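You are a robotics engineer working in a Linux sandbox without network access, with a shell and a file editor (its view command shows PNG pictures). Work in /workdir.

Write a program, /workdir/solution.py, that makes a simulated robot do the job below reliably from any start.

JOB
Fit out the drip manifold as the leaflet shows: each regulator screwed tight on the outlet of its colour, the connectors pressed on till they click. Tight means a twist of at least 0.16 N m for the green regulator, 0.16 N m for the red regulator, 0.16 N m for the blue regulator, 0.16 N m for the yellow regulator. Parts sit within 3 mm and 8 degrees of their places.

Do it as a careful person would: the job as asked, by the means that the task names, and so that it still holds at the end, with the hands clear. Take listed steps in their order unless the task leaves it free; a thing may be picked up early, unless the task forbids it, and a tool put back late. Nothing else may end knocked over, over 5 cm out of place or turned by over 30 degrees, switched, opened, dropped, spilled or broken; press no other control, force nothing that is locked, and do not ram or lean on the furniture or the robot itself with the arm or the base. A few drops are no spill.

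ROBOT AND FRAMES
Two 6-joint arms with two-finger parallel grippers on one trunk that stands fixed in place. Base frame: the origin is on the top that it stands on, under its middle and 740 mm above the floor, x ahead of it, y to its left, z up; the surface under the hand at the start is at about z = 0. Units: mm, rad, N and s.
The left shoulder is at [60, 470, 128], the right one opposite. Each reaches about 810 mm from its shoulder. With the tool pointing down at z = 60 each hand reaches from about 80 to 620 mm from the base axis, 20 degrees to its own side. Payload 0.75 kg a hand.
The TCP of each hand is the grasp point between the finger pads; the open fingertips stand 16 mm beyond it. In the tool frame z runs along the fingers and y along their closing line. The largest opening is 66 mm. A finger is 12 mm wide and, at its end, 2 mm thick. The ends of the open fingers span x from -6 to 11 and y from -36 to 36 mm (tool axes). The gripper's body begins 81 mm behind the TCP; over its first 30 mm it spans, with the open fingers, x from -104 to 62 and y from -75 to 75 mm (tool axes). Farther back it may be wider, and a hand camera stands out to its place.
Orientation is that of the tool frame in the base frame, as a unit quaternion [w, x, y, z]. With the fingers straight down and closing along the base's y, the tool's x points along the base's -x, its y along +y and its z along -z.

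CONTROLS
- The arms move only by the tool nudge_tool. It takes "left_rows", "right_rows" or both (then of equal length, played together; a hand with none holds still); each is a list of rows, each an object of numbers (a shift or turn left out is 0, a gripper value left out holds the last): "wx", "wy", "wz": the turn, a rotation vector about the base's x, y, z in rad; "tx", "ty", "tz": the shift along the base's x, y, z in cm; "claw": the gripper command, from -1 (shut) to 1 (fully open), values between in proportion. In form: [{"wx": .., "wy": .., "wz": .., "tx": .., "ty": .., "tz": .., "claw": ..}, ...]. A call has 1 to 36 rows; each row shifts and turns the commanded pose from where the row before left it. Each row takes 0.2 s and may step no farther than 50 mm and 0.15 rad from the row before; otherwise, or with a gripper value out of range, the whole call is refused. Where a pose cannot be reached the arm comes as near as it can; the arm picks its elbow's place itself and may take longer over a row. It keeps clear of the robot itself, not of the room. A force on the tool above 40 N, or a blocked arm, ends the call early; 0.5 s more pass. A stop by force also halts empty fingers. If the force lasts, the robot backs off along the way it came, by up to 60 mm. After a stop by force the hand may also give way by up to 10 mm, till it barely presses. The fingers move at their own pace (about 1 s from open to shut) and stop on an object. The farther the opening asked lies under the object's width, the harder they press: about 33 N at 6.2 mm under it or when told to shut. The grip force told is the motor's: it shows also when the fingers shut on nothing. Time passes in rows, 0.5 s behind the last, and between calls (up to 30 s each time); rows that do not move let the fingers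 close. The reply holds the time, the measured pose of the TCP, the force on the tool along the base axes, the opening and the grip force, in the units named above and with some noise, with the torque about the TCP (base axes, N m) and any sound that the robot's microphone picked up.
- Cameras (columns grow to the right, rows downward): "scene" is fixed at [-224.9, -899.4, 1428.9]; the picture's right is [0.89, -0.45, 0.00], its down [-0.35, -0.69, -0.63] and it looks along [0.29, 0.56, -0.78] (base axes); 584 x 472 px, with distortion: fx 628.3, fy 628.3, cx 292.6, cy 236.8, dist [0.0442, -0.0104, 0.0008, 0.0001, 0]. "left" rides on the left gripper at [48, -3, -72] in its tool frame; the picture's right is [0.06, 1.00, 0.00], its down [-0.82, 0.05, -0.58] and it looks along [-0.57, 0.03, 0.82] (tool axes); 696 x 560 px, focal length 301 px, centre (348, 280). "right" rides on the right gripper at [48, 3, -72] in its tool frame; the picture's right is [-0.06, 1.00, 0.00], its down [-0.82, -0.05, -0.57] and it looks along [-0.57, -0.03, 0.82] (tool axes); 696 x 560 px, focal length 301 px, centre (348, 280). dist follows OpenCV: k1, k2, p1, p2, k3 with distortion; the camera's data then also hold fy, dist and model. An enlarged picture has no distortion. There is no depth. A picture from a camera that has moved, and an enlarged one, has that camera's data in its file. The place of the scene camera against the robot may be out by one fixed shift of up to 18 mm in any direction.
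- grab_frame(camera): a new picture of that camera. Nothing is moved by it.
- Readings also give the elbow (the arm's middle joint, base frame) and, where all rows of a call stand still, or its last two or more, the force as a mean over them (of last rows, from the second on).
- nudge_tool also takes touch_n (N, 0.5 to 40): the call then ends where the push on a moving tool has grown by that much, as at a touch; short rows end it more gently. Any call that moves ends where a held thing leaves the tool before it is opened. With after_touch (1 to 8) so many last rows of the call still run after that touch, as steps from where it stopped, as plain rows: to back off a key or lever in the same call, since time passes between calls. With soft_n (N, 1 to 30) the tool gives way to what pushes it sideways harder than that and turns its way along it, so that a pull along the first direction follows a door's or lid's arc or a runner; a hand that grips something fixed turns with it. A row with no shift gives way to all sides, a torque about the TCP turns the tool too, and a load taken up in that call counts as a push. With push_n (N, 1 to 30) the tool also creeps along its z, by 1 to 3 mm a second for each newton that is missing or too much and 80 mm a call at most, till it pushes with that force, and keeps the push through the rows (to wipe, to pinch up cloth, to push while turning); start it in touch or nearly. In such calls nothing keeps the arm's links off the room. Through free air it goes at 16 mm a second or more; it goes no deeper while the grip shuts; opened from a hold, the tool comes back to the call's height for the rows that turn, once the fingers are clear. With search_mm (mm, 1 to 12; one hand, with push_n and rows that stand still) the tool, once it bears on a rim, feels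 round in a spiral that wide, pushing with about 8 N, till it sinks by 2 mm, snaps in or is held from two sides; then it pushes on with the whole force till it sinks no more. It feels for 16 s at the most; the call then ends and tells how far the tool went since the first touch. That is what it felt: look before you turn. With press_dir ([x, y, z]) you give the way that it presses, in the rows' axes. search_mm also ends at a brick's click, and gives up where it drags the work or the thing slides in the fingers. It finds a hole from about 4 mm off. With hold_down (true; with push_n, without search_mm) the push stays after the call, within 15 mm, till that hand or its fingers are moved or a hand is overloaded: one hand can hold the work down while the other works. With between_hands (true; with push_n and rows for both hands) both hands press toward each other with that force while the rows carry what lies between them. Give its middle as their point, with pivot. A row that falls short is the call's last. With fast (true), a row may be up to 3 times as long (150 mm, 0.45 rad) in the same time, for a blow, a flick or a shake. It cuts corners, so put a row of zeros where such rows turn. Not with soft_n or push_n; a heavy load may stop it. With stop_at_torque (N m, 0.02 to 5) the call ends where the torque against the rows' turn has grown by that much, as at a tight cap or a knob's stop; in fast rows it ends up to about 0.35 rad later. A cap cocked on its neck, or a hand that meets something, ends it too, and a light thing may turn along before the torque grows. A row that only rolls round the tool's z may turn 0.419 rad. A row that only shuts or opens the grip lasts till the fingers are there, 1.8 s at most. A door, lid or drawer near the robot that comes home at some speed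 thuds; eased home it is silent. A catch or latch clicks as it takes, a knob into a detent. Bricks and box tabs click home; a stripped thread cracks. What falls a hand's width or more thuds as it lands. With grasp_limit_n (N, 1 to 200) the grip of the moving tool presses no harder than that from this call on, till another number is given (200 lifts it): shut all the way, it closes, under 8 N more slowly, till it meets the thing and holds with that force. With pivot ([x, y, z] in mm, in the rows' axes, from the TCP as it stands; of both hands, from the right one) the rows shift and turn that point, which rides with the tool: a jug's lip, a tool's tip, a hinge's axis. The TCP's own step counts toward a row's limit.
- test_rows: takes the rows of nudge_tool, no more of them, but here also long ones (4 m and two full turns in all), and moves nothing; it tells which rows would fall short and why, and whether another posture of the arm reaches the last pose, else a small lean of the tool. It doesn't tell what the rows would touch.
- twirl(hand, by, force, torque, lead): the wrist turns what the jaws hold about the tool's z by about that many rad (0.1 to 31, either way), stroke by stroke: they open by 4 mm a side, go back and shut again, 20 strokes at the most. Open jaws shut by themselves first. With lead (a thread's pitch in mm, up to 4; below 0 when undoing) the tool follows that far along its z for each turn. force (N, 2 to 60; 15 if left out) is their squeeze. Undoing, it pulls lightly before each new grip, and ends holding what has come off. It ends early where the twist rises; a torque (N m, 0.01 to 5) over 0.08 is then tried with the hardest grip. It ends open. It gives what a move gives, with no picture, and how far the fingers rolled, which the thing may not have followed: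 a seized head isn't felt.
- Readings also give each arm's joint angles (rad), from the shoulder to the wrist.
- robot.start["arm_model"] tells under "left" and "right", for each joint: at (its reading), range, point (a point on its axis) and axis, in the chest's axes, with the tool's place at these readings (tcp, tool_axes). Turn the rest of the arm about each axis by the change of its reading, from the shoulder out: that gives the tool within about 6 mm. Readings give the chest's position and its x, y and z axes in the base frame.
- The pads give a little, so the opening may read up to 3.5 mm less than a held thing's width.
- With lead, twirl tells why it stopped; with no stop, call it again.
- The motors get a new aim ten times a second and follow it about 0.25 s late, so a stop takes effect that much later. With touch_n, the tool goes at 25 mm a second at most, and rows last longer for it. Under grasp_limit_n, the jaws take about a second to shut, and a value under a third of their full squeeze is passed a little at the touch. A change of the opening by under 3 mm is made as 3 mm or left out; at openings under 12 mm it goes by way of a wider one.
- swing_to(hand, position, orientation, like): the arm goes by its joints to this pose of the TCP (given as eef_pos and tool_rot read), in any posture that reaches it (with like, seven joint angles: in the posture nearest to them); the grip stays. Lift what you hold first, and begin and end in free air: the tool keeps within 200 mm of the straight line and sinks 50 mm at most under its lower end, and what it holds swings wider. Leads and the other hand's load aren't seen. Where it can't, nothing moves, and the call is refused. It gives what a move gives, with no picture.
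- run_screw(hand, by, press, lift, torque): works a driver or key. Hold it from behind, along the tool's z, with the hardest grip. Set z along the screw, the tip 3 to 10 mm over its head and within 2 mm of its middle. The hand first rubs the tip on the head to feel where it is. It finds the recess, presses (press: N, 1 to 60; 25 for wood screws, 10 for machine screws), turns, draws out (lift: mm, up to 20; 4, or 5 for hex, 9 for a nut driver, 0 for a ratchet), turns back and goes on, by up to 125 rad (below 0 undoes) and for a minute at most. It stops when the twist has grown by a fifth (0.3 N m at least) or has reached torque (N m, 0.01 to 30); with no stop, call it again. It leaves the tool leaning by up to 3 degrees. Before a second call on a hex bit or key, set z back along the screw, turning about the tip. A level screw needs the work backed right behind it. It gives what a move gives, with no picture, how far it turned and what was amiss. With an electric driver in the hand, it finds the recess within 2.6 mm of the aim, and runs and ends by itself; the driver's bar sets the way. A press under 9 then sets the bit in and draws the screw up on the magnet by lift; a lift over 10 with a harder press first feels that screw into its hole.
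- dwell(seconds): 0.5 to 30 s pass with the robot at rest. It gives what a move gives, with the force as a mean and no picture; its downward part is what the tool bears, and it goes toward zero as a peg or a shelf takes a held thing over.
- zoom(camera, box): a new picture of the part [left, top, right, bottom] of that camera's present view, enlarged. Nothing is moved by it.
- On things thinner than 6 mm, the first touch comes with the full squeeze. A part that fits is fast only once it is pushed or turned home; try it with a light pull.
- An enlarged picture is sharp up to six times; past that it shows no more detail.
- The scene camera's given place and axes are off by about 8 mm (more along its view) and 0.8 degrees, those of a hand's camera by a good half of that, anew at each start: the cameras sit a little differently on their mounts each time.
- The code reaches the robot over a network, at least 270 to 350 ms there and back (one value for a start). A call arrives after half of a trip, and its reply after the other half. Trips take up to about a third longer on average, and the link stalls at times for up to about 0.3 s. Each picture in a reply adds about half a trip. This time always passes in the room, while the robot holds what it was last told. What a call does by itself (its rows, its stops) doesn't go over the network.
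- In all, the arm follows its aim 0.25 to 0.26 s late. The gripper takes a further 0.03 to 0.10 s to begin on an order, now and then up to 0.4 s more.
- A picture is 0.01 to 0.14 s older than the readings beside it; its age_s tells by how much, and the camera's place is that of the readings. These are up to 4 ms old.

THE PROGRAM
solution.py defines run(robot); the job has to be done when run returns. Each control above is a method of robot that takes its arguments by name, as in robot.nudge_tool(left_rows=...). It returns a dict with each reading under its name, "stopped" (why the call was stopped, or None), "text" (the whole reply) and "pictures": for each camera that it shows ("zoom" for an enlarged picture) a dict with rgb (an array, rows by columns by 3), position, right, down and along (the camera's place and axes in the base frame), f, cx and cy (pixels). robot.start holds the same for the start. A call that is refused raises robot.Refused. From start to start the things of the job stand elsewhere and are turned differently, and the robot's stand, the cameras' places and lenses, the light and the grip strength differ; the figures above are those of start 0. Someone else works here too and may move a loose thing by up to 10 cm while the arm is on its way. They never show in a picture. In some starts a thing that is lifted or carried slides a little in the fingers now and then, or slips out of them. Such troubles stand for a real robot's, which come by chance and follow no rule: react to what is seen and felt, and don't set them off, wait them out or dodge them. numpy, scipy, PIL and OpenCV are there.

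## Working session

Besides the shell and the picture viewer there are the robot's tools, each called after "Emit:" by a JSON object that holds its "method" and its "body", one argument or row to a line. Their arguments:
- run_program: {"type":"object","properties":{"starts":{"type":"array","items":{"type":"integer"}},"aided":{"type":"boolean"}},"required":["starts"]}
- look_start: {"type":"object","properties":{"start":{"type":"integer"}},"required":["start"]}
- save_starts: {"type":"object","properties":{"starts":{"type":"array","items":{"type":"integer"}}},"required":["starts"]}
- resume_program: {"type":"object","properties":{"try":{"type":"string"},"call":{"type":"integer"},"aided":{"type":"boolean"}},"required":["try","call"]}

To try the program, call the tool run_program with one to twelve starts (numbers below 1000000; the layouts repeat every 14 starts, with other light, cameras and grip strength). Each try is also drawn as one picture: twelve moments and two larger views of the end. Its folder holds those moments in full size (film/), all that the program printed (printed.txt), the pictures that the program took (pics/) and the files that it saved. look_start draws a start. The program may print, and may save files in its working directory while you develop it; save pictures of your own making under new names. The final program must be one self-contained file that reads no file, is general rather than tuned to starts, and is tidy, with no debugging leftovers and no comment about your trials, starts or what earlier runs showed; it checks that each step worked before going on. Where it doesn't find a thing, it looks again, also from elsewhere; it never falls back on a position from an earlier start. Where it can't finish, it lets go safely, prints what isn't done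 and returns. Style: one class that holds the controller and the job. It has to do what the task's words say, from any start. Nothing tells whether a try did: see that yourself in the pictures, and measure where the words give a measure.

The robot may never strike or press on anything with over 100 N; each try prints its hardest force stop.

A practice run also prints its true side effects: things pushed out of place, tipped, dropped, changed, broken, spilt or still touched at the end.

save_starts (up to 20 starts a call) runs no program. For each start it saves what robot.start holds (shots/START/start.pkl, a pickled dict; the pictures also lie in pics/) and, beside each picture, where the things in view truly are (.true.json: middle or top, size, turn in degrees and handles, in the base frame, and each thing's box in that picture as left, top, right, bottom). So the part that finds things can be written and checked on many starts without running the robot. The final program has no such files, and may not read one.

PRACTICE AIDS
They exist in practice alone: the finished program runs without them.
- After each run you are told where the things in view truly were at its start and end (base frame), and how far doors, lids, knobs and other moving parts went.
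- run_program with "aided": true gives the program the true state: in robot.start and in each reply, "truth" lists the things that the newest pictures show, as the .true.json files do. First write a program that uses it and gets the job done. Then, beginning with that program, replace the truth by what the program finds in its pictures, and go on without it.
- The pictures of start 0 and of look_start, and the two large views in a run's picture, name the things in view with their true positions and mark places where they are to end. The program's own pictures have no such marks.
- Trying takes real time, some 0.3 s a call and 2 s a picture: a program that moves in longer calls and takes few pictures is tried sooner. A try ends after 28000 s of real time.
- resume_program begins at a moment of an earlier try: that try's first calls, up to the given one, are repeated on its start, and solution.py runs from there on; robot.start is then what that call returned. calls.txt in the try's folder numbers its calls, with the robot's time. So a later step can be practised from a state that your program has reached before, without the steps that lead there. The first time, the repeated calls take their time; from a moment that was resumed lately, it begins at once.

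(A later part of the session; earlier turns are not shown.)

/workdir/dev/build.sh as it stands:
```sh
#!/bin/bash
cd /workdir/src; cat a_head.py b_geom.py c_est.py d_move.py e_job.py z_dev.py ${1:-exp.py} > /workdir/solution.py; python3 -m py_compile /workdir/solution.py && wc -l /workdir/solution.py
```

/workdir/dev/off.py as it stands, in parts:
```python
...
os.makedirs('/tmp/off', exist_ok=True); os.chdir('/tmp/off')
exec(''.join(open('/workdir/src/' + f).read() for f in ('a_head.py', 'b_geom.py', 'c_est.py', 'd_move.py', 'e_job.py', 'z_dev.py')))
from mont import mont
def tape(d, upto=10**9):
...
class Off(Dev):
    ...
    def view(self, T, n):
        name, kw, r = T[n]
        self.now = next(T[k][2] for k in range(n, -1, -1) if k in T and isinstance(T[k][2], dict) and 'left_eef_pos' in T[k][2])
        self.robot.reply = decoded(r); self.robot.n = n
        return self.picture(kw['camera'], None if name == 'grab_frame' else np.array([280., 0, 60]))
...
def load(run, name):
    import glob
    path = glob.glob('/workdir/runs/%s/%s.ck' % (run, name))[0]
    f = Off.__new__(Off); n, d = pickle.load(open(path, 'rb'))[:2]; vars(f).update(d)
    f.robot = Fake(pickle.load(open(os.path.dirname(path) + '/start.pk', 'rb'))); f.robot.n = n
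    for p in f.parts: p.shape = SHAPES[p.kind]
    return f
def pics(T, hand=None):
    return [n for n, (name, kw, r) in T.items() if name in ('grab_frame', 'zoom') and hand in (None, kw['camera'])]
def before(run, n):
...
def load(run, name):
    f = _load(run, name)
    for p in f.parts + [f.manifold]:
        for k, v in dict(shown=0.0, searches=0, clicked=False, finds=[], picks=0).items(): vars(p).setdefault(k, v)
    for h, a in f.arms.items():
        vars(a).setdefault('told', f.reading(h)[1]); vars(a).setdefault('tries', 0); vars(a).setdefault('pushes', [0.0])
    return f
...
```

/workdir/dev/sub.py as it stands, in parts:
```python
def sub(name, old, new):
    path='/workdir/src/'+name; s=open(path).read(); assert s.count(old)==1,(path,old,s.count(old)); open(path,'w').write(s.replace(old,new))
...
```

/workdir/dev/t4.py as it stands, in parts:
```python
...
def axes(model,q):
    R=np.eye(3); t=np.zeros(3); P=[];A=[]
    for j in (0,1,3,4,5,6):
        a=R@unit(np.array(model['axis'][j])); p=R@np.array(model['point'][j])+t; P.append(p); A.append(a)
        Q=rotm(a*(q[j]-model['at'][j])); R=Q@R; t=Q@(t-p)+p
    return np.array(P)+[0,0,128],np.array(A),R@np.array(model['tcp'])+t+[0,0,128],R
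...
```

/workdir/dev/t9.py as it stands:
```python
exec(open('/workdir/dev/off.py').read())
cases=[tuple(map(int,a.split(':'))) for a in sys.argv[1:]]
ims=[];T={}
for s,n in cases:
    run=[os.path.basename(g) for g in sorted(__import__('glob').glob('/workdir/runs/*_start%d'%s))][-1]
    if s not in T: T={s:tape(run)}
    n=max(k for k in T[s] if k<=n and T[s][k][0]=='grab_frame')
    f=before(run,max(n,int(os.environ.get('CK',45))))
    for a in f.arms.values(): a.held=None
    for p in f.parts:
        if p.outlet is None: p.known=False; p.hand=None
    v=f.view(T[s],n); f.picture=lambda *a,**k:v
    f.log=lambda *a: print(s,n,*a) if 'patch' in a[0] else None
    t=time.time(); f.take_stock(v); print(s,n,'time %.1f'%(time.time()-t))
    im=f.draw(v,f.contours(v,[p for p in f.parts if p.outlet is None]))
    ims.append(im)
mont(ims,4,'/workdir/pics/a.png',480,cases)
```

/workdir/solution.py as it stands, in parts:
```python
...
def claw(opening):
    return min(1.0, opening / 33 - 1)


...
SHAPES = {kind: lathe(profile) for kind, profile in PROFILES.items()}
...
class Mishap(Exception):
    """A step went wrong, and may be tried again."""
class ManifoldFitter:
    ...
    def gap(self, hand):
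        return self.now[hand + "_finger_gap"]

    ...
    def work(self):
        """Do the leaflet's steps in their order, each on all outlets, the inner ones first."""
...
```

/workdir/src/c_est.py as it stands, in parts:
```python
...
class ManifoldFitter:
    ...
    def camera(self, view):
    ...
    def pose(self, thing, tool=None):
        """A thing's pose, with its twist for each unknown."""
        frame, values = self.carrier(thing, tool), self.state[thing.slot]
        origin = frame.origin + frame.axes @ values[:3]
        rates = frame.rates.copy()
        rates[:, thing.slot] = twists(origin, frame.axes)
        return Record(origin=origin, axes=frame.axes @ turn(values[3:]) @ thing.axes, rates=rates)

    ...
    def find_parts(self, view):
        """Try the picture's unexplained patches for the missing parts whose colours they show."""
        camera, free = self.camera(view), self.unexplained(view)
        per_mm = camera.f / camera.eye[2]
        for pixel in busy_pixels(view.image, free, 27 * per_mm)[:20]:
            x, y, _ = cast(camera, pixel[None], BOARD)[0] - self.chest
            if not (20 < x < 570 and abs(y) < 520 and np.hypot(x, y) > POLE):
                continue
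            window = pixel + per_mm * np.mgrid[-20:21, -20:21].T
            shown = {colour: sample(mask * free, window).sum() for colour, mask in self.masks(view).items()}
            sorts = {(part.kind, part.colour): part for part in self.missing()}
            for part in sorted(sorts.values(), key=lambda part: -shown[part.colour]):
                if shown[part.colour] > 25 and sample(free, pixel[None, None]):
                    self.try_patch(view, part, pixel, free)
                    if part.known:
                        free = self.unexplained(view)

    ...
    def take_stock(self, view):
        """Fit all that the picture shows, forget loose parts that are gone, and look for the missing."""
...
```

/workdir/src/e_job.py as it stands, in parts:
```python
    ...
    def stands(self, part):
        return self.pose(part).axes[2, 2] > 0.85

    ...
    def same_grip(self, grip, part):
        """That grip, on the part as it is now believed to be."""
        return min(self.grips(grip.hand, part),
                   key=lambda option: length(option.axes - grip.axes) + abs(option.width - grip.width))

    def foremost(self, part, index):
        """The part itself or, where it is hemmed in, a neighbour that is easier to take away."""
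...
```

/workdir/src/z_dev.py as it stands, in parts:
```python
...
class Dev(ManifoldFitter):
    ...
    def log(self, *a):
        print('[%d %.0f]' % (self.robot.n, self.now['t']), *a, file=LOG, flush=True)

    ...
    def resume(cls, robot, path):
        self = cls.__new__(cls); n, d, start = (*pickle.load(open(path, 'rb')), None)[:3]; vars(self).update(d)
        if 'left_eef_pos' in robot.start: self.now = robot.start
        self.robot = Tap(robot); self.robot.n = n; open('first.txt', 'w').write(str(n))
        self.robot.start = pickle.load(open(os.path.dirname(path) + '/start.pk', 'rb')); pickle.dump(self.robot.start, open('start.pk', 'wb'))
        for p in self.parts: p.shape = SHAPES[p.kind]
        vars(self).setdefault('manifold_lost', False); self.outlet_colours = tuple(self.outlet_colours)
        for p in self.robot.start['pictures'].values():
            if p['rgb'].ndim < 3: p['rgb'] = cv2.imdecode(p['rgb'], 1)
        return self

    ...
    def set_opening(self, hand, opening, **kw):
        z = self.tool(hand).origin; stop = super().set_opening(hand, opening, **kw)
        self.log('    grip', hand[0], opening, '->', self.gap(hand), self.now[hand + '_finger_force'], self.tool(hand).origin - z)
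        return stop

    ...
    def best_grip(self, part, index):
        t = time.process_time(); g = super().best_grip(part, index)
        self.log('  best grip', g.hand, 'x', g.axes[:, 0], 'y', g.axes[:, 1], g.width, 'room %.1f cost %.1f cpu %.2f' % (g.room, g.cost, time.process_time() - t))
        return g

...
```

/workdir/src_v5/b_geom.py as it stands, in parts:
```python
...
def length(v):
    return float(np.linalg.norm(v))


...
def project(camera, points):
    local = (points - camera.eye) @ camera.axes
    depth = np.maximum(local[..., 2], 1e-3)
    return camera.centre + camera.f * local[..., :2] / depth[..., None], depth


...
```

```bash
cd /workdir; timeout 550 python3 dev/t9.py 24:1185 24:1191 24:1197 26:71 26:79 26:323 26:334 28:1086 2>&1 | cut -c1-200 | tail -70
```

```text
24 1189    patch connector dark [640.  93.] 0.40 1.00 [234.15  92.63  27.  ] [0. 0. 1.] 4.0 27
24 1189 time 5.6
24 1197    patch connector dark [119. 193.] 0.75 1.00 [ 428.  -332.7    9. ] [ 0. -0.  1.] 0.1 9
24 1197    patch connector dark [119. 193.] 0.75 1.00 [ 428.  -332.7    9. ] [ 0. -0.  1.] 0.1 9
24 1197    patch connector dark [367. 109.] 0.82 1.00 [400.16 -71.54  22.47] [-0.65 -0.75 -0.05] 0.1 5
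24 1197    patch connector dark [367. 109.] 0.84 1.00 [400.13 -71.59  22.15] [-0.66 -0.75 -0.05] 0.1 5
24 1197    patch connector dark [292.  53.] 0.81 0.67 [ 302.63 -142.19   38.88] [ 0.75 -0.14 -0.65] 0.1 -9
24 1197    patch connector dark [288.  30.] 0.84 0.67 [ 302.19 -142.49   37.62] [ 0.75 -0.14 -0.64] 3.0 -10
24 1197    patch connector dark [  7. 192.] 0.00 0.67 [ 423.11 -417.81    9.  ] [0. 0. 1.] 3.0 9
24 1197 time 4.3
26 71    patch connector dark [606. 155.] 0.33 1.00 [225.65 311.19   9.  ] [0. 0. 1.] 3.0 9
26 71    patch collar red [606. 155.] 0.69 1.00 [225.38 332.32  26.12] [-0.98 -0.06  0.2 ] 3.0 14
26 71    patch collar red [606. 155.] 0.69 1.00 [225.38 332.32  26.12] [-0.98 -0.06  0.2 ] 3.0 14
26 71    patch regulator red [606. 155.] 0.89 0.56 [215.62 297.33   9.13] [-0.  0.  1.] 3.0 9
26 71    patch strainer white [434. 314.] 0.69 1.00 [423.74 222.11   9.  ] [ 0. -0.  1.] 0.1 9
26 71    patch strainer white [434. 314.] 0.69 1.00 [423.74 222.11   9.  ] [ 0. -0.  1.] 0.1 9
26 71    patch connector dark [556. 238.] 0.00 1.00 [299.01 304.37   9.  ] [0. 0. 1.] 3.0 9
26 71    patch regulator yellow [556. 238.] 0.89 1.00 [284.61 296.75   8.98] [-0.  0.  1.] 3.0 9
26 71    patch regulator yellow [556. 238.] 0.89 1.00 [284.61 296.75   8.98] [-0.  0.  1.] 3.0 9
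26 71    patch strainer white [483. 128.] 0.79 1.00 [214.58 221.28   9.  ] [0. 0. 1.] 0.1 9
26 71    patch strainer white [483. 128.] 0.79 1.00 [214.58 221.28   9.  ] [0. 0. 1.] 0.1 9
26 71    patch strainer white [286. 144.] 0.52 0.78 [249.91  56.27  25.53] [-0.95  0.03  0.3 ] 4.0 18
26 71    patch strainer white [286. 144.] 0.52 0.78 [249.91  56.27  25.53] [-0.95  0.03  0.3 ] 4.0 18
26 71    patch strainer white [443. 268.] 0.79 1.00 [371.02 231.1   18.17] [-0.86 -0.45  0.25] 0.1 10
26 71    patch strainer white [443. 268.] 0.75 1.00 [356.91 226.07   2.35] [ 0.08 -0.06  1.  ] 0.1 2
26 71    patch connector dark [ 84. 132.] 0.50 0.33 [202.04 -96.43  47.59] [0.99 0.03 0.15] 4.0 33
26 71    patch connector dark [403. 143.] 0.32 1.00 [223.73 144.85  27.  ] [0. 0. 1.] 4.0 27
26 71 time 6.5
26 78    patch connector dark [567. 209.] 0.00 1.00 [368.97 304.74   9.  ] [0. 0. 1.] 3.0 9
26 78    patch regulator green [567. 209.] 0.86 1.00 [354.84 297.67   8.64] [ 0. -0.  1.] 3.0 9
26 78    patch regulator green [567. 209.] 0.86 1.00 [354.84 297.67   8.64] [ 0. -0.  1.] 3.0 9
26 78    patch connector dark [624. 113.] 0.00 1.00 [294.48 310.63   9.  ] [0. 0. 1.] 3.0 9
26 78    patch collar red [624. 113.] 0.65 1.00 [292.   332.86  24.1 ] [-0.96 -0.17  0.23] 3.0 12
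26 78    patch collar red [624. 113.] 0.63 1.00 [291.03 331.24  26.05] [-0.96 -0.18  0.22] 3.0 14
26 78    patch regulator red [624. 113.] 0.88 0.56 [285.41 297.1    9.98] [ 0. -0.  1.] 3.0 10
26 78    patch regulator yellow [624. 113.] 0.88 0.56 [285.41 297.1    9.98] [ 0. -0.  1.] 3.0 10
26 78    patch strainer white [468. 178.] 0.80 1.00 [354.87 221.85   9.  ] [-0.  0.  1.] 0.1 9
26 78    patch strainer white [468. 178.] 0.80 1.00 [354.87 221.85   9.  ] [-0.  0.  1.] 0.1 9
26 78    patch strainer white [450. 242.] 0.63 1.00 [433.05 230.69  -4.39] [-0.42 -0.33  0.85] 0.1 -9
26 78    patch strainer white [450. 242.] 0.63 1.00 [433.05 230.69  -4.39] [-0.42 -0.33  0.85] 0.1 -9
26 78    patch strainer white [287.  91.] 0.64 0.44 [268.45  55.57  24.06] [0.98 0.05 0.21] 4.0 16
26 78    patch strainer white [76. 75.] 0.47 0.78 [311.51 -97.02  35.06] [-0.99 -0.01 -0.1 ] 4.0 24
26 78    patch regulator blue [540. 236.] 0.86 0.00 [359.57 300.49   2.12] [0.01 0.02 1.  ] 3.0 2
26 78    patch regulator yellow [434.  44.] 0.56 0.00 [267.98 154.07 -11.72] [-0.18 -0.16  0.97] 3.0 -16
26 78 time 6.2
26 322    patch strainer white [261. 164.] 0.68 1.00 [159.18  19.94   1.95] [ 0.91 -0.39  0.12] 3.0 -6
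26 322    patch strainer white [261. 164.] 0.68 1.00 [159.18  19.94   1.95] [ 0.91 -0.39  0.12] 3.0 -6
26 322    patch connector dark [387. 246.] 0.44 0.56 [211.17 136.49  50.84] [ 0.96  0.01 -0.29] 4.0 20
26 322    patch collar red [547. 232.] 0.34 1.00 [220.27 313.44   9.  ] [0. 0. 1.] 3.0 9
26 322    patch regulator red [547. 232.] 0.88 0.56 [222.54 294.84   8.74] [ 0. -0.  1.] 3.0 9
26 322    patch connector dark [547. 232.] 0.55 0.60 [253.07 335.96   1.21] [-0.56 -0.38  0.73] 3.0 -9
26 322    patch strainer white [292. 243.] 0.33 1.00 [231.97  57.71  27.  ] [0. 0. 1.] 4.0 27
26 322    patch connector dark [292. 243.] 0.45 0.22 [223.96  29.15  38.34] [-0.06  1.   -0.01] 4.0 23
26 322    patch connector dark [ 35. 231.] 0.00 0.67 [ 225.26 -157.47   27.  ] [0. 0. 1.] 4.0 27
26 322    patch connector dark [122. 228.] 0.48 0.00 [220.68 -41.08  50.25] [-0.06 -0.9  -0.44] 4.0 12
26 322 time 4.9
26 333    patch strainer white [349. 149.] 0.78 1.00 [186.05  13.26  26.12] [-0.81  0.28 -0.51] 3.0 3
26 333    patch strainer white [349. 149.] 0.79 1.00 [185.96  13.27  26.04] [-0.81  0.28 -0.51] 3.0 3
26 333 time 1.3
28 1084    patch connector dark [303. 123.] 0.40 1.00 [ 314.11 -146.56    9.  ] [0. 0. 1.] 3.0 9
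28 1084    patch connector dark [330. 120.] 0.42 1.00 [ 317.59 -137.25   36.96] [ 0. -0.  1.] 4.0 37
28 1084    patch connector dark [321. 105.] 0.70 0.68 [ 325.99 -136.     57.61] [-0.69 -0.07 -0.72] 4.0 7
28 1084    patch connector dark [290. 318.] 0.50 1.00 [ 576.92 -207.25  -12.59] [-0.37  0.26  0.89] 3.0 -19
28 1084    patch connector dark [323. 158.] 0.85 1.00 [ 312.94 -137.82   48.79] [ 0.75  0.03 -0.66] 3.0 0
28 1084    patch connector dark [323. 158.] 0.93 1.00 [ 312.79 -137.74   50.02] [ 0.74  0.04 -0.67] 3.0 1
28 1084    patch connector dark [ 62. 258.] 0.33 1.00 [ 427.62 -427.82   -0.  ] [0. 0. 1.] 3.0 -0
28 1084    patch connector dark [108. 250.] 0.52 0.69 [ 440.01 -429.16   39.49] [-0.36  0.92 -0.14] 3.0 17
28 1084    patch connector dark [304.  17.] 0.70 0.00 [ 259.53 -144.37   46.41] [-0.03  0.99 -0.11] 4.0 26
28 1084    patch connector dark [144. 237.] 0.00 1.00 [ 405.05 -321.3     9.  ] [0. 0. 1.] 3.0 9
28 1084 time 7.6
```

View /workdir/pics/a.png

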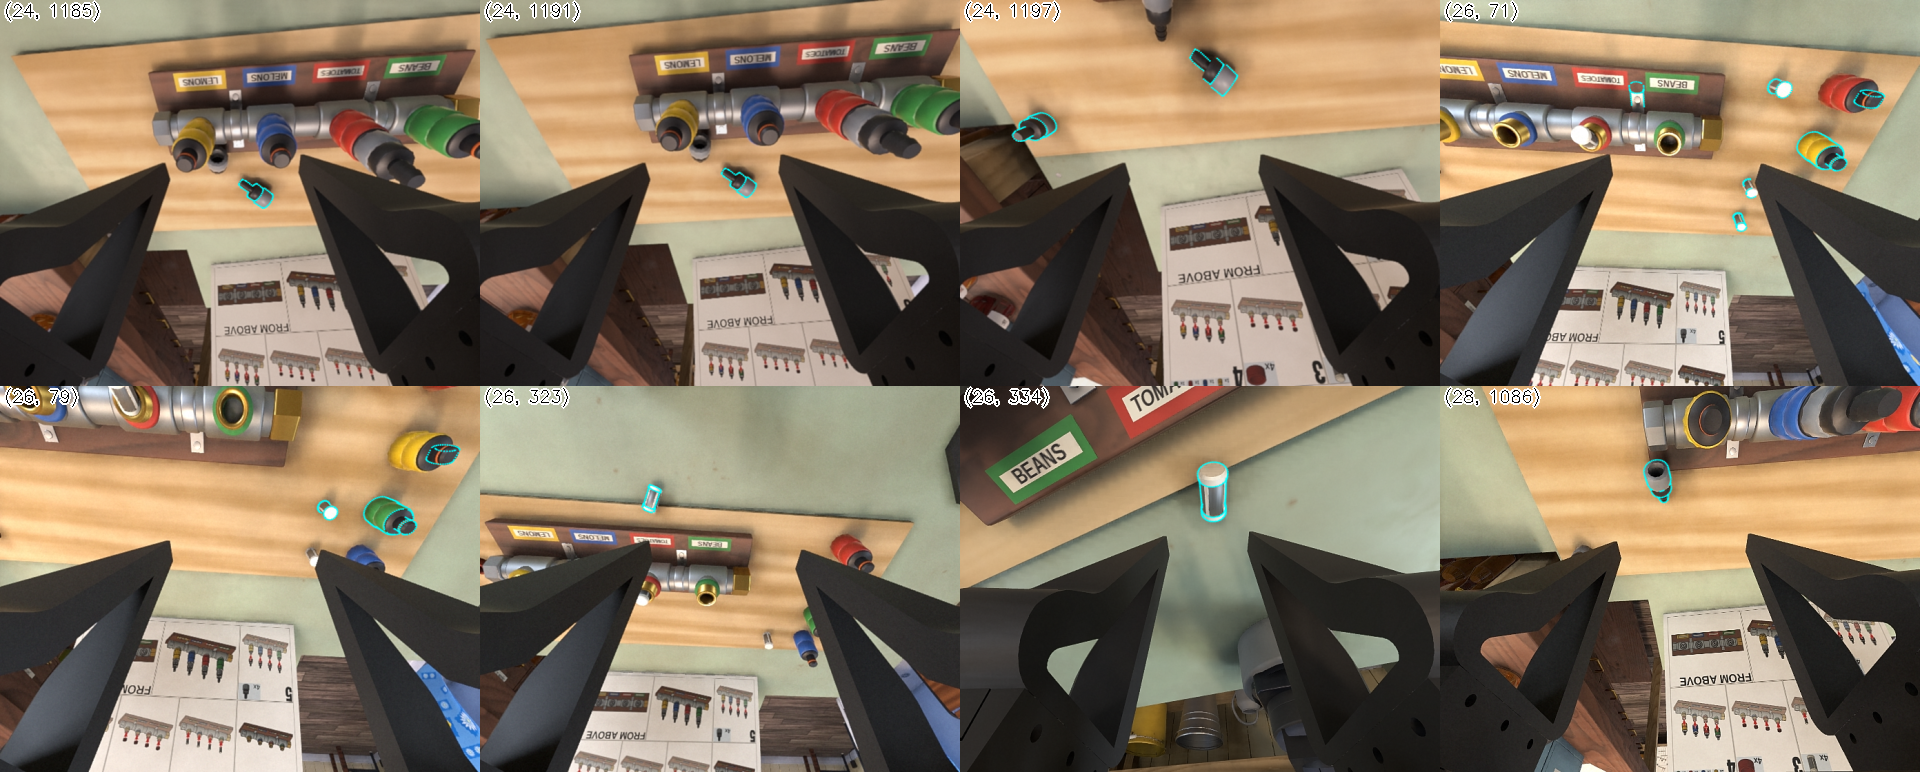

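```bash
cd /workdir; cat dev/sub.py; PYTHONPATH=dev python3 - <<'E'
from sub import *
sub('c_est.py', "key=lambda part: -shown[part.colour]):", "key=lambda part: (-part.shape.radius, -shown[part.colour])):")
E
timeout 550 python3 dev/t9.py 24:1185 24:1191 26:71 26:79 2>&1 | cut -c1-200 | tail -70
```

```text
def sub(name, old, new):
    path='/workdir/src/'+name; s=open(path).read(); assert s.count(old)==1,(path,old,s.count(old)); open(path,'w').write(s.replace(old,new))
def swap(name, start, end, new):
    path='/workdir/src/'+name; s=open(path).read(); assert s.count(start)==1,(start,s.count(start)); i=s.index(start); j=s.index(end,i+1) if end else len(s); open(path,'w').write(s[:i]+new+s[j:])
24 1185    patch connector dark [325. 225.] 0.53 0.67 [ 300.61 -140.96   11.71] [-0.  0.  1.] 3.0 12
24 1185    patch connector dark [530. 127.] 0.32 1.00 [231.24  24.25  27.  ] [0. 0. 1.] 4.0 27
24 1185    patch connector dark [389. 283.] 0.88 1.00 [403.15 -71.97  20.49] [-0.66 -0.75 -0.07] 3.0 2
24 1185    patch connector dark [389. 283.] 0.88 1.00 [403.15 -71.97  20.49] [-0.66 -0.75 -0.07] 3.0 2
24 1185    patch connector dark [341. 139.] 0.36 1.00 [ 229.97 -109.73   27.  ] [0. 0. 1.] 4.0 27
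24 1185    patch connector dark [233. 147.] 0.48 0.44 [ 218.3  -198.08   56.28] [ 0.    0.93 -0.36] 4.0 22
24 1185    patch connector dark [663. 112.] 0.44 0.52 [221.64 141.49  26.6 ] [-0.02 -0.94  0.34] 4.0 13
24 1185    patch connector dark [631. 120.] 0.35 0.98 [231.51  92.29  27.  ] [0. 0. 1.] 4.0 27
24 1185 time 7.3
24 1189    patch connector dark [328. 202.] 0.61 0.75 [ 326.39 -144.77   28.78] [-0.83  0.13  0.55] 4.0 16
24 1189    patch connector dark [536. 100.] 0.46 0.33 [215.39  41.12  26.19] [ 0. -0.  1.] 4.0 26
24 1189    patch connector dark [393. 267.] 0.88 1.00 [402.73 -71.54  20.39] [-0.65 -0.75 -0.08] 3.0 1
24 1189    patch connector dark [393. 267.] 0.81 1.00 [403.81 -71.28  18.79] [-0.65 -0.76 -0.09] 3.0 -1
24 1189    patch connector dark [346. 116.] 0.56 0.44 [ 268.18 -112.96   62.82] [-0.85  0.05 -0.52] 4.0 21
24 1189    patch connector dark [235. 125.] 0.00 1.00 [ 232.56 -191.67   27.  ] [0. 0. 1.] 4.0 27
24 1189    patch connector dark [640.  93.] 0.40 1.00 [234.15  92.63  27.  ] [0. 0. 1.] 4.0 27
24 1189 time 5.3
26 71    patch regulator red [606. 155.] 0.88 1.00 [214.65 297.34   9.15] [0. 0. 1.] 3.0 9
26 71    patch regulator red [606. 155.] 0.88 1.00 [214.65 297.34   9.15] [0. 0. 1.] 3.0 9
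26 71    patch strainer white [434. 314.] 0.69 1.00 [423.79 222.6    9.  ] [ 0. -0.  1.] 0.1 9
26 71    patch strainer white [434. 314.] 0.69 1.00 [423.79 222.6    9.  ] [ 0. -0.  1.] 0.1 9
26 71    patch regulator yellow [556. 238.] 0.88 1.00 [284.6  297.26   8.99] [-0.  0.  1.] 3.0 9
26 71    patch regulator yellow [556. 238.] 0.88 1.00 [284.6  297.26   8.99] [-0.  0.  1.] 3.0 9
26 71    patch strainer white [483. 128.] 0.78 1.00 [214.55 221.78   9.  ] [0. 0. 1.] 0.1 9
26 71    patch strainer white [483. 128.] 0.78 1.00 [214.55 221.78   9.  ] [0. 0. 1.] 0.1 9
26 71    patch connector dark [286. 144.] 0.49 0.22 [218.22  51.6   25.32] [0.01 0.96 0.29] 4.0 11
26 71    patch strainer white [286. 144.] 0.39 1.00 [232.32  59.93  27.  ] [0. 0. 1.] 4.0 27
26 71    patch strainer white [443. 268.] 0.76 1.00 [370.09 230.95  19.17] [-0.85 -0.45  0.27] 0.1 11
26 71    patch strainer white [443. 268.] 0.75 1.00 [356.73 226.45   2.4 ] [ 0.08 -0.06  1.  ] 0.1 2
26 71    patch connector dark [ 84. 132.] 0.48 0.33 [201.93 -96.67  46.84] [0.99 0.03 0.15] 4.0 32
26 71    patch connector dark [403. 143.] 0.44 0.44 [217.79 153.4   25.4 ] [-0.   -0.93  0.36] 4.0 12
26 71 time 3.7
26 78    patch regulator green [567. 209.] 0.86 1.00 [354.84 297.67   8.64] [ 0. -0.  1.] 3.0 9
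26 78    patch regulator green [567. 209.] 0.86 1.00 [354.84 297.67   8.64] [ 0. -0.  1.] 3.0 9
26 78    patch regulator red [624. 113.] 0.88 1.00 [285.38 297.05   9.99] [ 0. -0.  1.] 3.0 10
26 78    patch regulator yellow [624. 113.] 0.88 1.00 [285.38 297.05   9.99] [ 0. -0.  1.] 3.0 10
26 78    patch regulator yellow [624. 113.] 0.88 1.00 [285.38 297.05   9.99] [ 0. -0.  1.] 3.0 10
26 78    patch strainer white [468. 178.] 0.78 1.00 [355.51 222.13   9.  ] [-0.  0.  1.] 0.1 9
26 78    patch strainer white [468. 178.] 0.78 1.00 [355.51 222.13   9.  ] [-0.  0.  1.] 0.1 9
26 78    patch strainer white [450. 242.] 0.60 1.00 [433.5  230.77  -3.95] [-0.41 -0.33  0.85] 0.1 -8
26 78    patch strainer white [450. 242.] 0.60 1.00 [433.5  230.77  -3.95] [-0.41 -0.33  0.85] 0.1 -8
26 78    patch strainer white [287.  91.] 0.61 1.00 [295.02  54.7   14.16] [-0.06  0.19  0.98] 4.0 13
26 78    patch strainer white [287.  91.] 0.61 1.00 [295.02  54.7   14.16] [-0.06  0.19  0.98] 4.0 13
26 78    patch strainer white [76. 75.] 0.47 0.78 [312.23 -96.64  35.17] [-0.99 -0.01 -0.11] 4.0 24
26 78    patch regulator blue [540. 236.] 0.84 0.00 [360.85 301.45   1.16] [0.01 0.02 1.  ] 3.0 1
26 78 time 3.2
```

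```bash
cd /workdir; cat > dev/t17.py <<'E'
exec(open('/workdir/dev/off.py').read())
for run, n in (('014_start25', 1545), ('014_start27', 790), ('014_start26', 340)):
    f = before(run, n); f.verbose = 1
    print(run, f.robot.n)
    for p in f.parts:
        if p.known and p.outlet is None and not p.hand and not f.stands(p):
            print(p.kind, p.colour, f.pose(p).origin, f.pose(p).axes[:, 2])
            g = f.best_grip(p, 1)
            print('   z', g.axes[:, 2], 'goal', g.goal, 'point', g.point, 'open', g.opening)
            t = time.process_time(); o = f.foremost(p, 1); print('  foremost', o.kind, o.colour, f.pose(o).origin, time.process_time() - t)
            s = f.same_grip(g, p); print('  same', length(s.axes - g.axes), length(s.goal - g.goal))
E
python3 dev/t17.py 2>&1 | cut -c1-200; ls runs/014_start25/*.ck | tail -30 | xargs -n1 basename | tr '\n' ' '
```

```text
014_start25 1542
connector dark [68.13  7.3  13.38] [ 0.01  1.   -0.02]
  best grip left x [ 0.32 -0.81  0.49] y [-0.83  0.01  0.56] 13 room 0.7 cost 20.3 cpu 0.76
   z [-0.46 -0.58 -0.67] goal [68.61 54.29 12.33] point [ 3.    0.   12.51] open 29
  best grip left x [ 0.32 -0.81  0.49] y [-0.83  0.01  0.56] 13 room 0.7 cost 20.3 cpu 0.77
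  best grip left x [ 0.32 -0.81  0.49] y [-0.83  0.01  0.56] 13 room 0.7 cost 20.3 cpu 0.78
  best grip left x [ 0.32 -0.81  0.49] y [-0.83  0.01  0.56] 13 room 0.7 cost 20.3 cpu 0.76
  foremost connector dark [68.13  7.3  13.38] 2.314379884
  same 0.0 0.0
connector dark [ 129.73 -351.92   15.7 ] [ 0.    1.   -0.05]
  best grip right x [-0.   -0.81  0.59] y [-1.  0.  0.] 26 room 18.7 cost 6.7 cpu 0.16
   z [-0.   -0.59 -0.81] goal [ 129.74 -325.95   14.5 ] point [3.   0.   8.65] open 48
  best grip right x [-0.   -0.81  0.59] y [-1.  0.  0.] 26 room 18.7 cost 6.7 cpu 0.15
  foremost connector dark [ 129.73 -351.92   15.7 ] 0.15412381199999992
  same 0.0 0.0
014_start27 782
regulator red [244.56 277.01  28.11] [ 0.09  0.99 -0.04]
  best grip left x [0.   0.96 0.28] y [ 0.95 -0.09  0.3 ] 34 room 16.5 cost 22.4 cpu 0.20
   z [ 0.31  0.27 -0.91] goal [247.48 307.85  26.92] point [3.   0.   8.79] open 56
  best grip left x [0.   0.96 0.28] y [ 0.95 -0.09  0.3 ] 34 room 16.5 cost 22.4 cpu 0.21
  foremost regulator red [244.56 277.01  28.11] 0.2072724939999997
  same 0.0 0.0
014_start26 340
step_1541.ck step_1542.ck step_171.ck step_193.ck step_231.ck step_258.ck step_280.ck step_320.ck step_345.ck step_378.ck step_400.ck step_440.ck step_472.ck step_500.ck step_53.ck step_531.ck step_561.ck step_585.ck step_608.ck step_639.ck step_692.ck step_724.ck step_753.ck step_784.ck step_813.ck step_836.ck step_867.ck step_952.ck step_978.ck step_989.ck 
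```

```bash
cd /workdir; grep -n -E "DROPPED|MISHAP|PICK|SEARCH|searched" runs/014_start27/log.txt | awk -F'[][ ]' '{print}' | sed -n '25,60p' | cut -c1-170; echo; grep -n -E "DROPPED|MISHAP|PICK|SEARCH|searched" runs/014_start25/log.txt | tail -14 | cut -c1-170
```

```text
839:[458 692] DROPPED collar [142.7   29.82   3.46]
842:[459 694] MISHAP dropped
870:[478 722] PICK collar red [140.11  -0.27  -0.09] [-0.  0.  1.] for 1
915:[510 770] PICK collar red [ 365.4  -222.9     8.93] [0. 0. 1.] for 3
931:[517 778] MISHAP the collar isn't where it was
939:[523 790] SEARCH collar red [ 365.32 -222.87    8.93]
956:[529 796]   searched True [ 392.58 -167.69    9.01] [-0. -0.  1.]
957:[529 796] PICK collar red [ 392.58 -167.69    9.01] [-0. -0.  1.] for 3
974:[542 819] DROPPED collar [278.2  -97.98 141.49]
977:[543 822] MISHAP dropped
985:[549 831] SEARCH collar red [278.35 -98.66 141.96]
992:[552 833]   searched True [ 364.01 -128.65    9.01] [-0. -0.  1.]
993:[552 833] PICK collar red [ 364.01 -128.65    9.01] [-0. -0.  1.] for 3
1034:[580 874] PICK collar red [ 434.86 -224.      8.99] [ 0. -0.  1.] for 0
1071:[606 916] PICK collar red [142.13  29.68  -0.27] [ 0. -0.  1.] for 0
1100:[627 951] DROPPED collar [281.51 138.2  115.41]
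1103:[628 954] MISHAP dropped
1111:[634 963] SEARCH collar red [280.91 138.27 112.29]
1116:[637 965]   searched True [280.46 138.58  92.28] [0.01 0.02 1.  ]
1118:[637 965] PICK regulator blue [444.52 335.77   9.22] [ 0. -0.  1.] for 2
1161:[669 1014] PICK regulator blue [140.88  -0.4    0.14] [ 0. -0.  1.] for 2
1274:[753 1192] PICK regulator red [234.99 339.25   9.08] [-0.  0.  1.] for 1
1294:[768 1217] DROPPED regulator [257.07 200.27 147.67]
1297:[769 1219] MISHAP dropped
1304:[774 1226] SEARCH regulator red [256.9  198.64 147.87]
1345:[781 1234]   searched True [244.56 277.01  28.11] [ 0.09  0.99 -0.04]
1346:[781 1234] PICK regulator red [244.56 277.01  28.11] [ 0.09  0.99 -0.04] for 1
1352:[782 1239] PICK regulator yellow [304.84 338.14   9.03] [-0.  0.  1.] for 3
1372:[797 1264] DROPPED regulator [146.2    2.76 117.21]
1375:[798 1266] MISHAP dropped
1383:[804 1276] SEARCH regulator yellow [146.49   2.35 117.21]
1404:[807 1277]   searched True [138.42  84.99  18.09] [ 0.36  0.93 -0.02]
1405:[807 1277] PICK regulator yellow [138.42  84.99  18.09] [ 0.36  0.93 -0.02] for 3
1450:[837 1326] PICK regulator yellow [143.79 228.19  19.49] [-0.03 -1.   -0.06] for 3
1499:[869 1380] PICK regulator yellow [ 138.05 -126.97    0.18] [-0. -0.  1.] for 3
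1597:[938 1546] PICK regulator green [374.52 337.01   9.17] [0. 0. 1.] for 0

2234:[1361 2355] SEARCH connector dark [259.09 -66.25 178.81]
2669:[1402 2447]   searched False [271.08 -95.42 127.2 ] [-0.02  0.01  1.  ]
2670:[1402 2447] PICK connector dark [ 357.57 -282.74    8.98] [-0. -0.  1.] for 2
2723:[1435 2498] SEARCH connector dark [271.11 -95.37 127.21]
3183:[1482 2595]   searched False [268.58 -93.75 131.66] [ 1.    0.   -0.04]
3184:[1482 2595] PICK connector dark [ 429.14 -283.09    8.74] [-0.  0.  1.] for 1
3253:[1510 2642] PICK connector dark [132.61   1.13  -0.04] [-0.  0.  1.] for 1
3288:[1528 2675] DROPPED connector [224.4   42.55 184.98]
3291:[1529 2676] MISHAP dropped
3298:[1534 2683] SEARCH connector dark [223.84  42.68 185.68]
3389:[1541 2693]   searched True [68.13  7.3  13.38] [ 0.01  1.   -0.02]
3390:[1541 2693] PICK connector dark [68.13  7.3  13.38] [ 0.01  1.   -0.02] for 1
3396:[1542 2701] PICK connector dark [68.13  7.3  13.38] [ 0.01  1.   -0.02] for 3
3401:[1542 2701] PICK connector dark [68.13  7.3  13.38] [ 0.01  1.   -0.02] for 0
```

```bash
cd /workdir; cat > src/exp.py <<'E'


class Dropper(Dev):
    chance = 0.0; drop_in = None
    def grasp(self, part, grip):
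        super().grasp(part, grip)
        self.drop_in = None
        if not getattr(part, 'dropped', 0) and self.rng.random() < self.chance:
            self.drop_in = int(self.rng.integers(3, 22))

    def fasten(self, hand, index):
        self.drop_in = None
        super().fasten(hand, index)

    def play(self, hand, rows, **options):
        part = self.arms[hand].held
        if part and self.drop_in is not None and not options:
            if len(rows) > self.drop_in:
                k, self.drop_in, part.dropped = self.drop_in, None, 1
                rows = [dict(r) for r in rows[:k + 2]]; rows[k]['claw'] = claw(self.gap(hand) + 8)
                super().play(hand, rows + [{'tz': 0.0}] * 3)
                self.log('DROPPED', part.kind, self.pose(part).origin)
                self.set_opening(hand, 0)
                raise Mishap('dropped')
            self.drop_in -= len(rows)
        super().play(hand, rows, **options)


def run(robot):
    start = int(os.getcwd().split('start')[-1])
    f = Dropper(robot); f.rng = np.random.default_rng(start)
    f.chance = 0.5
    try:
        f.work()
    finally:
        print('fitted', sum(p.outlet is not None for p in f.parts))
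E
PYTHONPATH=dev python3 - <<'E'
from sub import *
sub('z_dev.py', "        for p in self.parts: p.shape = SHAPES[p.kind]\n", "        for p in self.parts: p.shape = SHAPES[p.kind]; vars(p).setdefault('finds', []); vars(p).setdefault('picks', 0)\n")
E
dev/build.sh exp.py; python3 -m pyflakes solution.py 2>&1 | head; du -sh runs; df -h /workdir | tail -1
```

```text
1898 /workdir/solution.py
python3.13: No module named pyflakes
7.1G	runs
/dev/vda        252G  8.7G   73G  11% /
```

```bash
cd /workdir; cat > dev/t18.py <<'E'
exec(open('/workdir/dev/off.py').read())
import glob
for s in map(int, sys.argv[1:]):
    run=[os.path.basename(g) for g in sorted(glob.glob('/workdir/runs/*_start%d'%s))][-1]
    cks=sorted(int(os.path.basename(g)[5:-3]) for g in glob.glob('/workdir/runs/%s/step_*.ck'%run))
    f=load(run,'step_%d'%cks[1]); T=tape(run,cks[1])
    truth=[(p.kind,p.colour,f.pose(p).origin) for p in f.parts]
    for p in f.parts: p.known=False
    frames=[n for n in pics(T) if T[n][0]=='grab_frame'][-4:]
    t=time.process_time()
    for n in frames:
        v=f.view(T,n); zs=[]
        for k in range(n+1,10**4):
            if k not in T or T[k][0]!='zoom': break
            zs.append(f.view(T,k))
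        v=f.view(T,n)
        def picture(hand,at,zoom):
            best=[z for z in zs if (abs(project(f.camera(z),at)[0]-z.size/2)<z.size/2-90).all()]
            return min(best,key=lambda z:length(project(f.camera(z),at)[0]-z.size/2)) if best else v
        f.picture=picture; f.take_stock(v); del f.picture
    bad=[(p.kind,p.colour,f.pose(p).origin,f.pose(p).axes[:,2]) for p in f.parts if not p.known or not f.stands(p) or min(length(f.pose(p).origin-o) for k,c,o in truth if (k,c)==(p.kind,p.colour))>4]
    print(s,'cpu %.1f'%(time.process_time()-t),bad)
E
timeout 560 python3 dev/t18.py 14 15 16 17 18 19 20 21 22 23 24 25 26 27 28 2>&1 | cut -c1-300
```

```text
14 cpu 16.0 [('collar', 'red', array([ 229.55, -205.91,   14.55]), array([-0.19, -0.12,  0.97])), ('connector', 'dark', array([ 229.16, -271.15,    9.  ]), array([-0.,  0.,  1.]))]
15 cpu 21.1 [('collar', 'red', array([0., 0., 0.]), array([0., 0., 1.])), ('collar', 'red', array([ 431.07, -223.95,   20.49]), array([-0.01,  0.  , -1.  ]))]
16 cpu 15.9 [('strainer', 'white', array([370.15, 263.39,   8.96]), array([-0., -0.,  1.])), ('collar', 'red', array([ 429.94, -222.59,    9.  ]), array([-0., -0.,  1.])), ('collar', 'red', array([ 360.02, -221.18,    9.01]), array([0., 0., 1.])), ('collar', 'red', array([ 289.16, -221.35,   11.65])
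17 cpu 22.7 [('collar', 'red', array([ 355.75, -222.56,   16.85]), array([ 0.85,  0.14, -0.51])), ('collar', 'red', array([ 290.16, -220.21,   21.28]), array([ 0.  ,  0.01, -1.  ]))]
18 cpu 21.2 [('strainer', 'white', array([289.08, 222.08,  41.52]), array([ 0.  , -0.01, -1.  ])), ('strainer', 'white', array([358.71, 221.19,  40.62]), array([ 0.02, -0.01, -1.  ])), ('collar', 'red', array([ 425.12, -264.43,   10.11]), array([-0.27, -0.01,  0.96])), ('collar', 'red', array([ 354.
19 cpu 23.4 [('strainer', 'white', array([ 539.16, -300.77,   23.42]), array([ 0.39, -0.84, -0.37])), ('collar', 'red', array([ 417.58, -224.74,   17.47]), array([ 0.97,  0.13, -0.22])), ('collar', 'red', array([ 284.93, -221.05,   20.75]), array([-0.01,  0.01, -1.  ])), ('connector', 'dark', array(
20 cpu 13.5 [('collar', 'red', array([ 427.57, -218.78,    8.46]), array([ 0.02, -0.01,  1.  ])), ('collar', 'red', array([ 283.85, -218.38,   25.7 ]), array([-0.39, -0.1 ,  0.92]))]
21 cpu 17.1 [('strainer', 'white', array([301.46, 218.56,  12.19]), array([-0.36,  0.14,  0.92])), ('strainer', 'white', array([360.62, 222.55,  41.03]), array([ 0.02, -0.01, -1.  ])), ('strainer', 'white', array([429.8 , 222.53,  41.24]), array([ 0.05, -0.03, -1.  ])), ('collar', 'red', array([ 437
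22 cpu 23.3 [('strainer', 'white', array([0., 0., 0.]), array([0., 0., 1.])), ('strainer', 'white', array([293.61, 215.87,  13.37]), array([-0.32,  0.16,  0.93])), ('strainer', 'white', array([354.46, 220.04,  40.43]), array([ 0.02, -0.  , -1.  ])), ('collar', 'red', array([ 423.36, -265.3 ,   21.  
23 cpu 18.1 [('strainer', 'white', array([274.75, 222.45,  14.19]), array([-0.27,  0.13,  0.95])), ('strainer', 'white', array([337.27, 227.29,  40.59]), array([ 0.02, -0.01, -1.  ])), ('strainer', 'white', array([407.41, 228.49,   9.02]), array([0., 0., 1.])), ('strainer', 'white', array([ 572.13, 
24 cpu 22.0 [('strainer', 'white', array([290.72, 216.93,  13.86]), array([-0.33,  0.13,  0.93])), ('strainer', 'white', array([352.17, 220.94,  41.71]), array([-0.02, -0.  , -1.  ])), ('strainer', 'white', array([ 527.7 , -371.92,    6.89]), array([-0.63,  0.27,  0.73])), ('collar', 'red', array([ 
25 cpu 21.2 [('collar', 'red', array([ 420.6 , -219.75,    9.38]), array([-0.01, -0.  ,  1.  ])), ('collar', 'red', array([ 350.74, -218.32,   20.92]), array([-0., -0., -1.])), ('collar', 'red', array([ 277.6 , -217.37,   18.39]), array([ 0.36,  0.08, -0.93])), ('collar', 'red', array([ 211.02, -215
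26 cpu 17.7 [('strainer', 'white', array([210.33, 224.64,   9.01]), array([ 0., -0.,  1.])), ('strainer', 'white', array([279.95, 224.73,   9.01]), array([-0.,  0.,  1.])), ('strainer', 'white', array([349.74, 224.97,   8.98]), array([0., 0., 1.])), ('strainer', 'white', array([419.46, 225.09,   9.0
27 cpu 20.9 [('collar', 'red', array([ 429.18, -226.64,    9.06]), array([ 0.01, -0.  ,  1.  ])), ('collar', 'red', array([ 359.43, -224.64,    9.  ]), array([ 0., -0.,  1.])), ('collar', 'red', array([ 289.56, -222.59,   21.44]), array([ 0.,  0., -1.])), ('collar', 'red', array([ 219.71, -220.56,  
28 cpu 17.2 [('collar', 'red', array([ 425.74, -211.81,    8.99]), array([ 0., -0.,  1.])), ('collar', 'red', array([ 358.98, -211.34,    9.01]), array([0., 0., 1.])), ('collar', 'red', array([ 289.04, -211.29,    9.04]), array([-0., -0.,  1.])), ('collar', 'red', array([ 219.14, -211.22,    8.99]),
```

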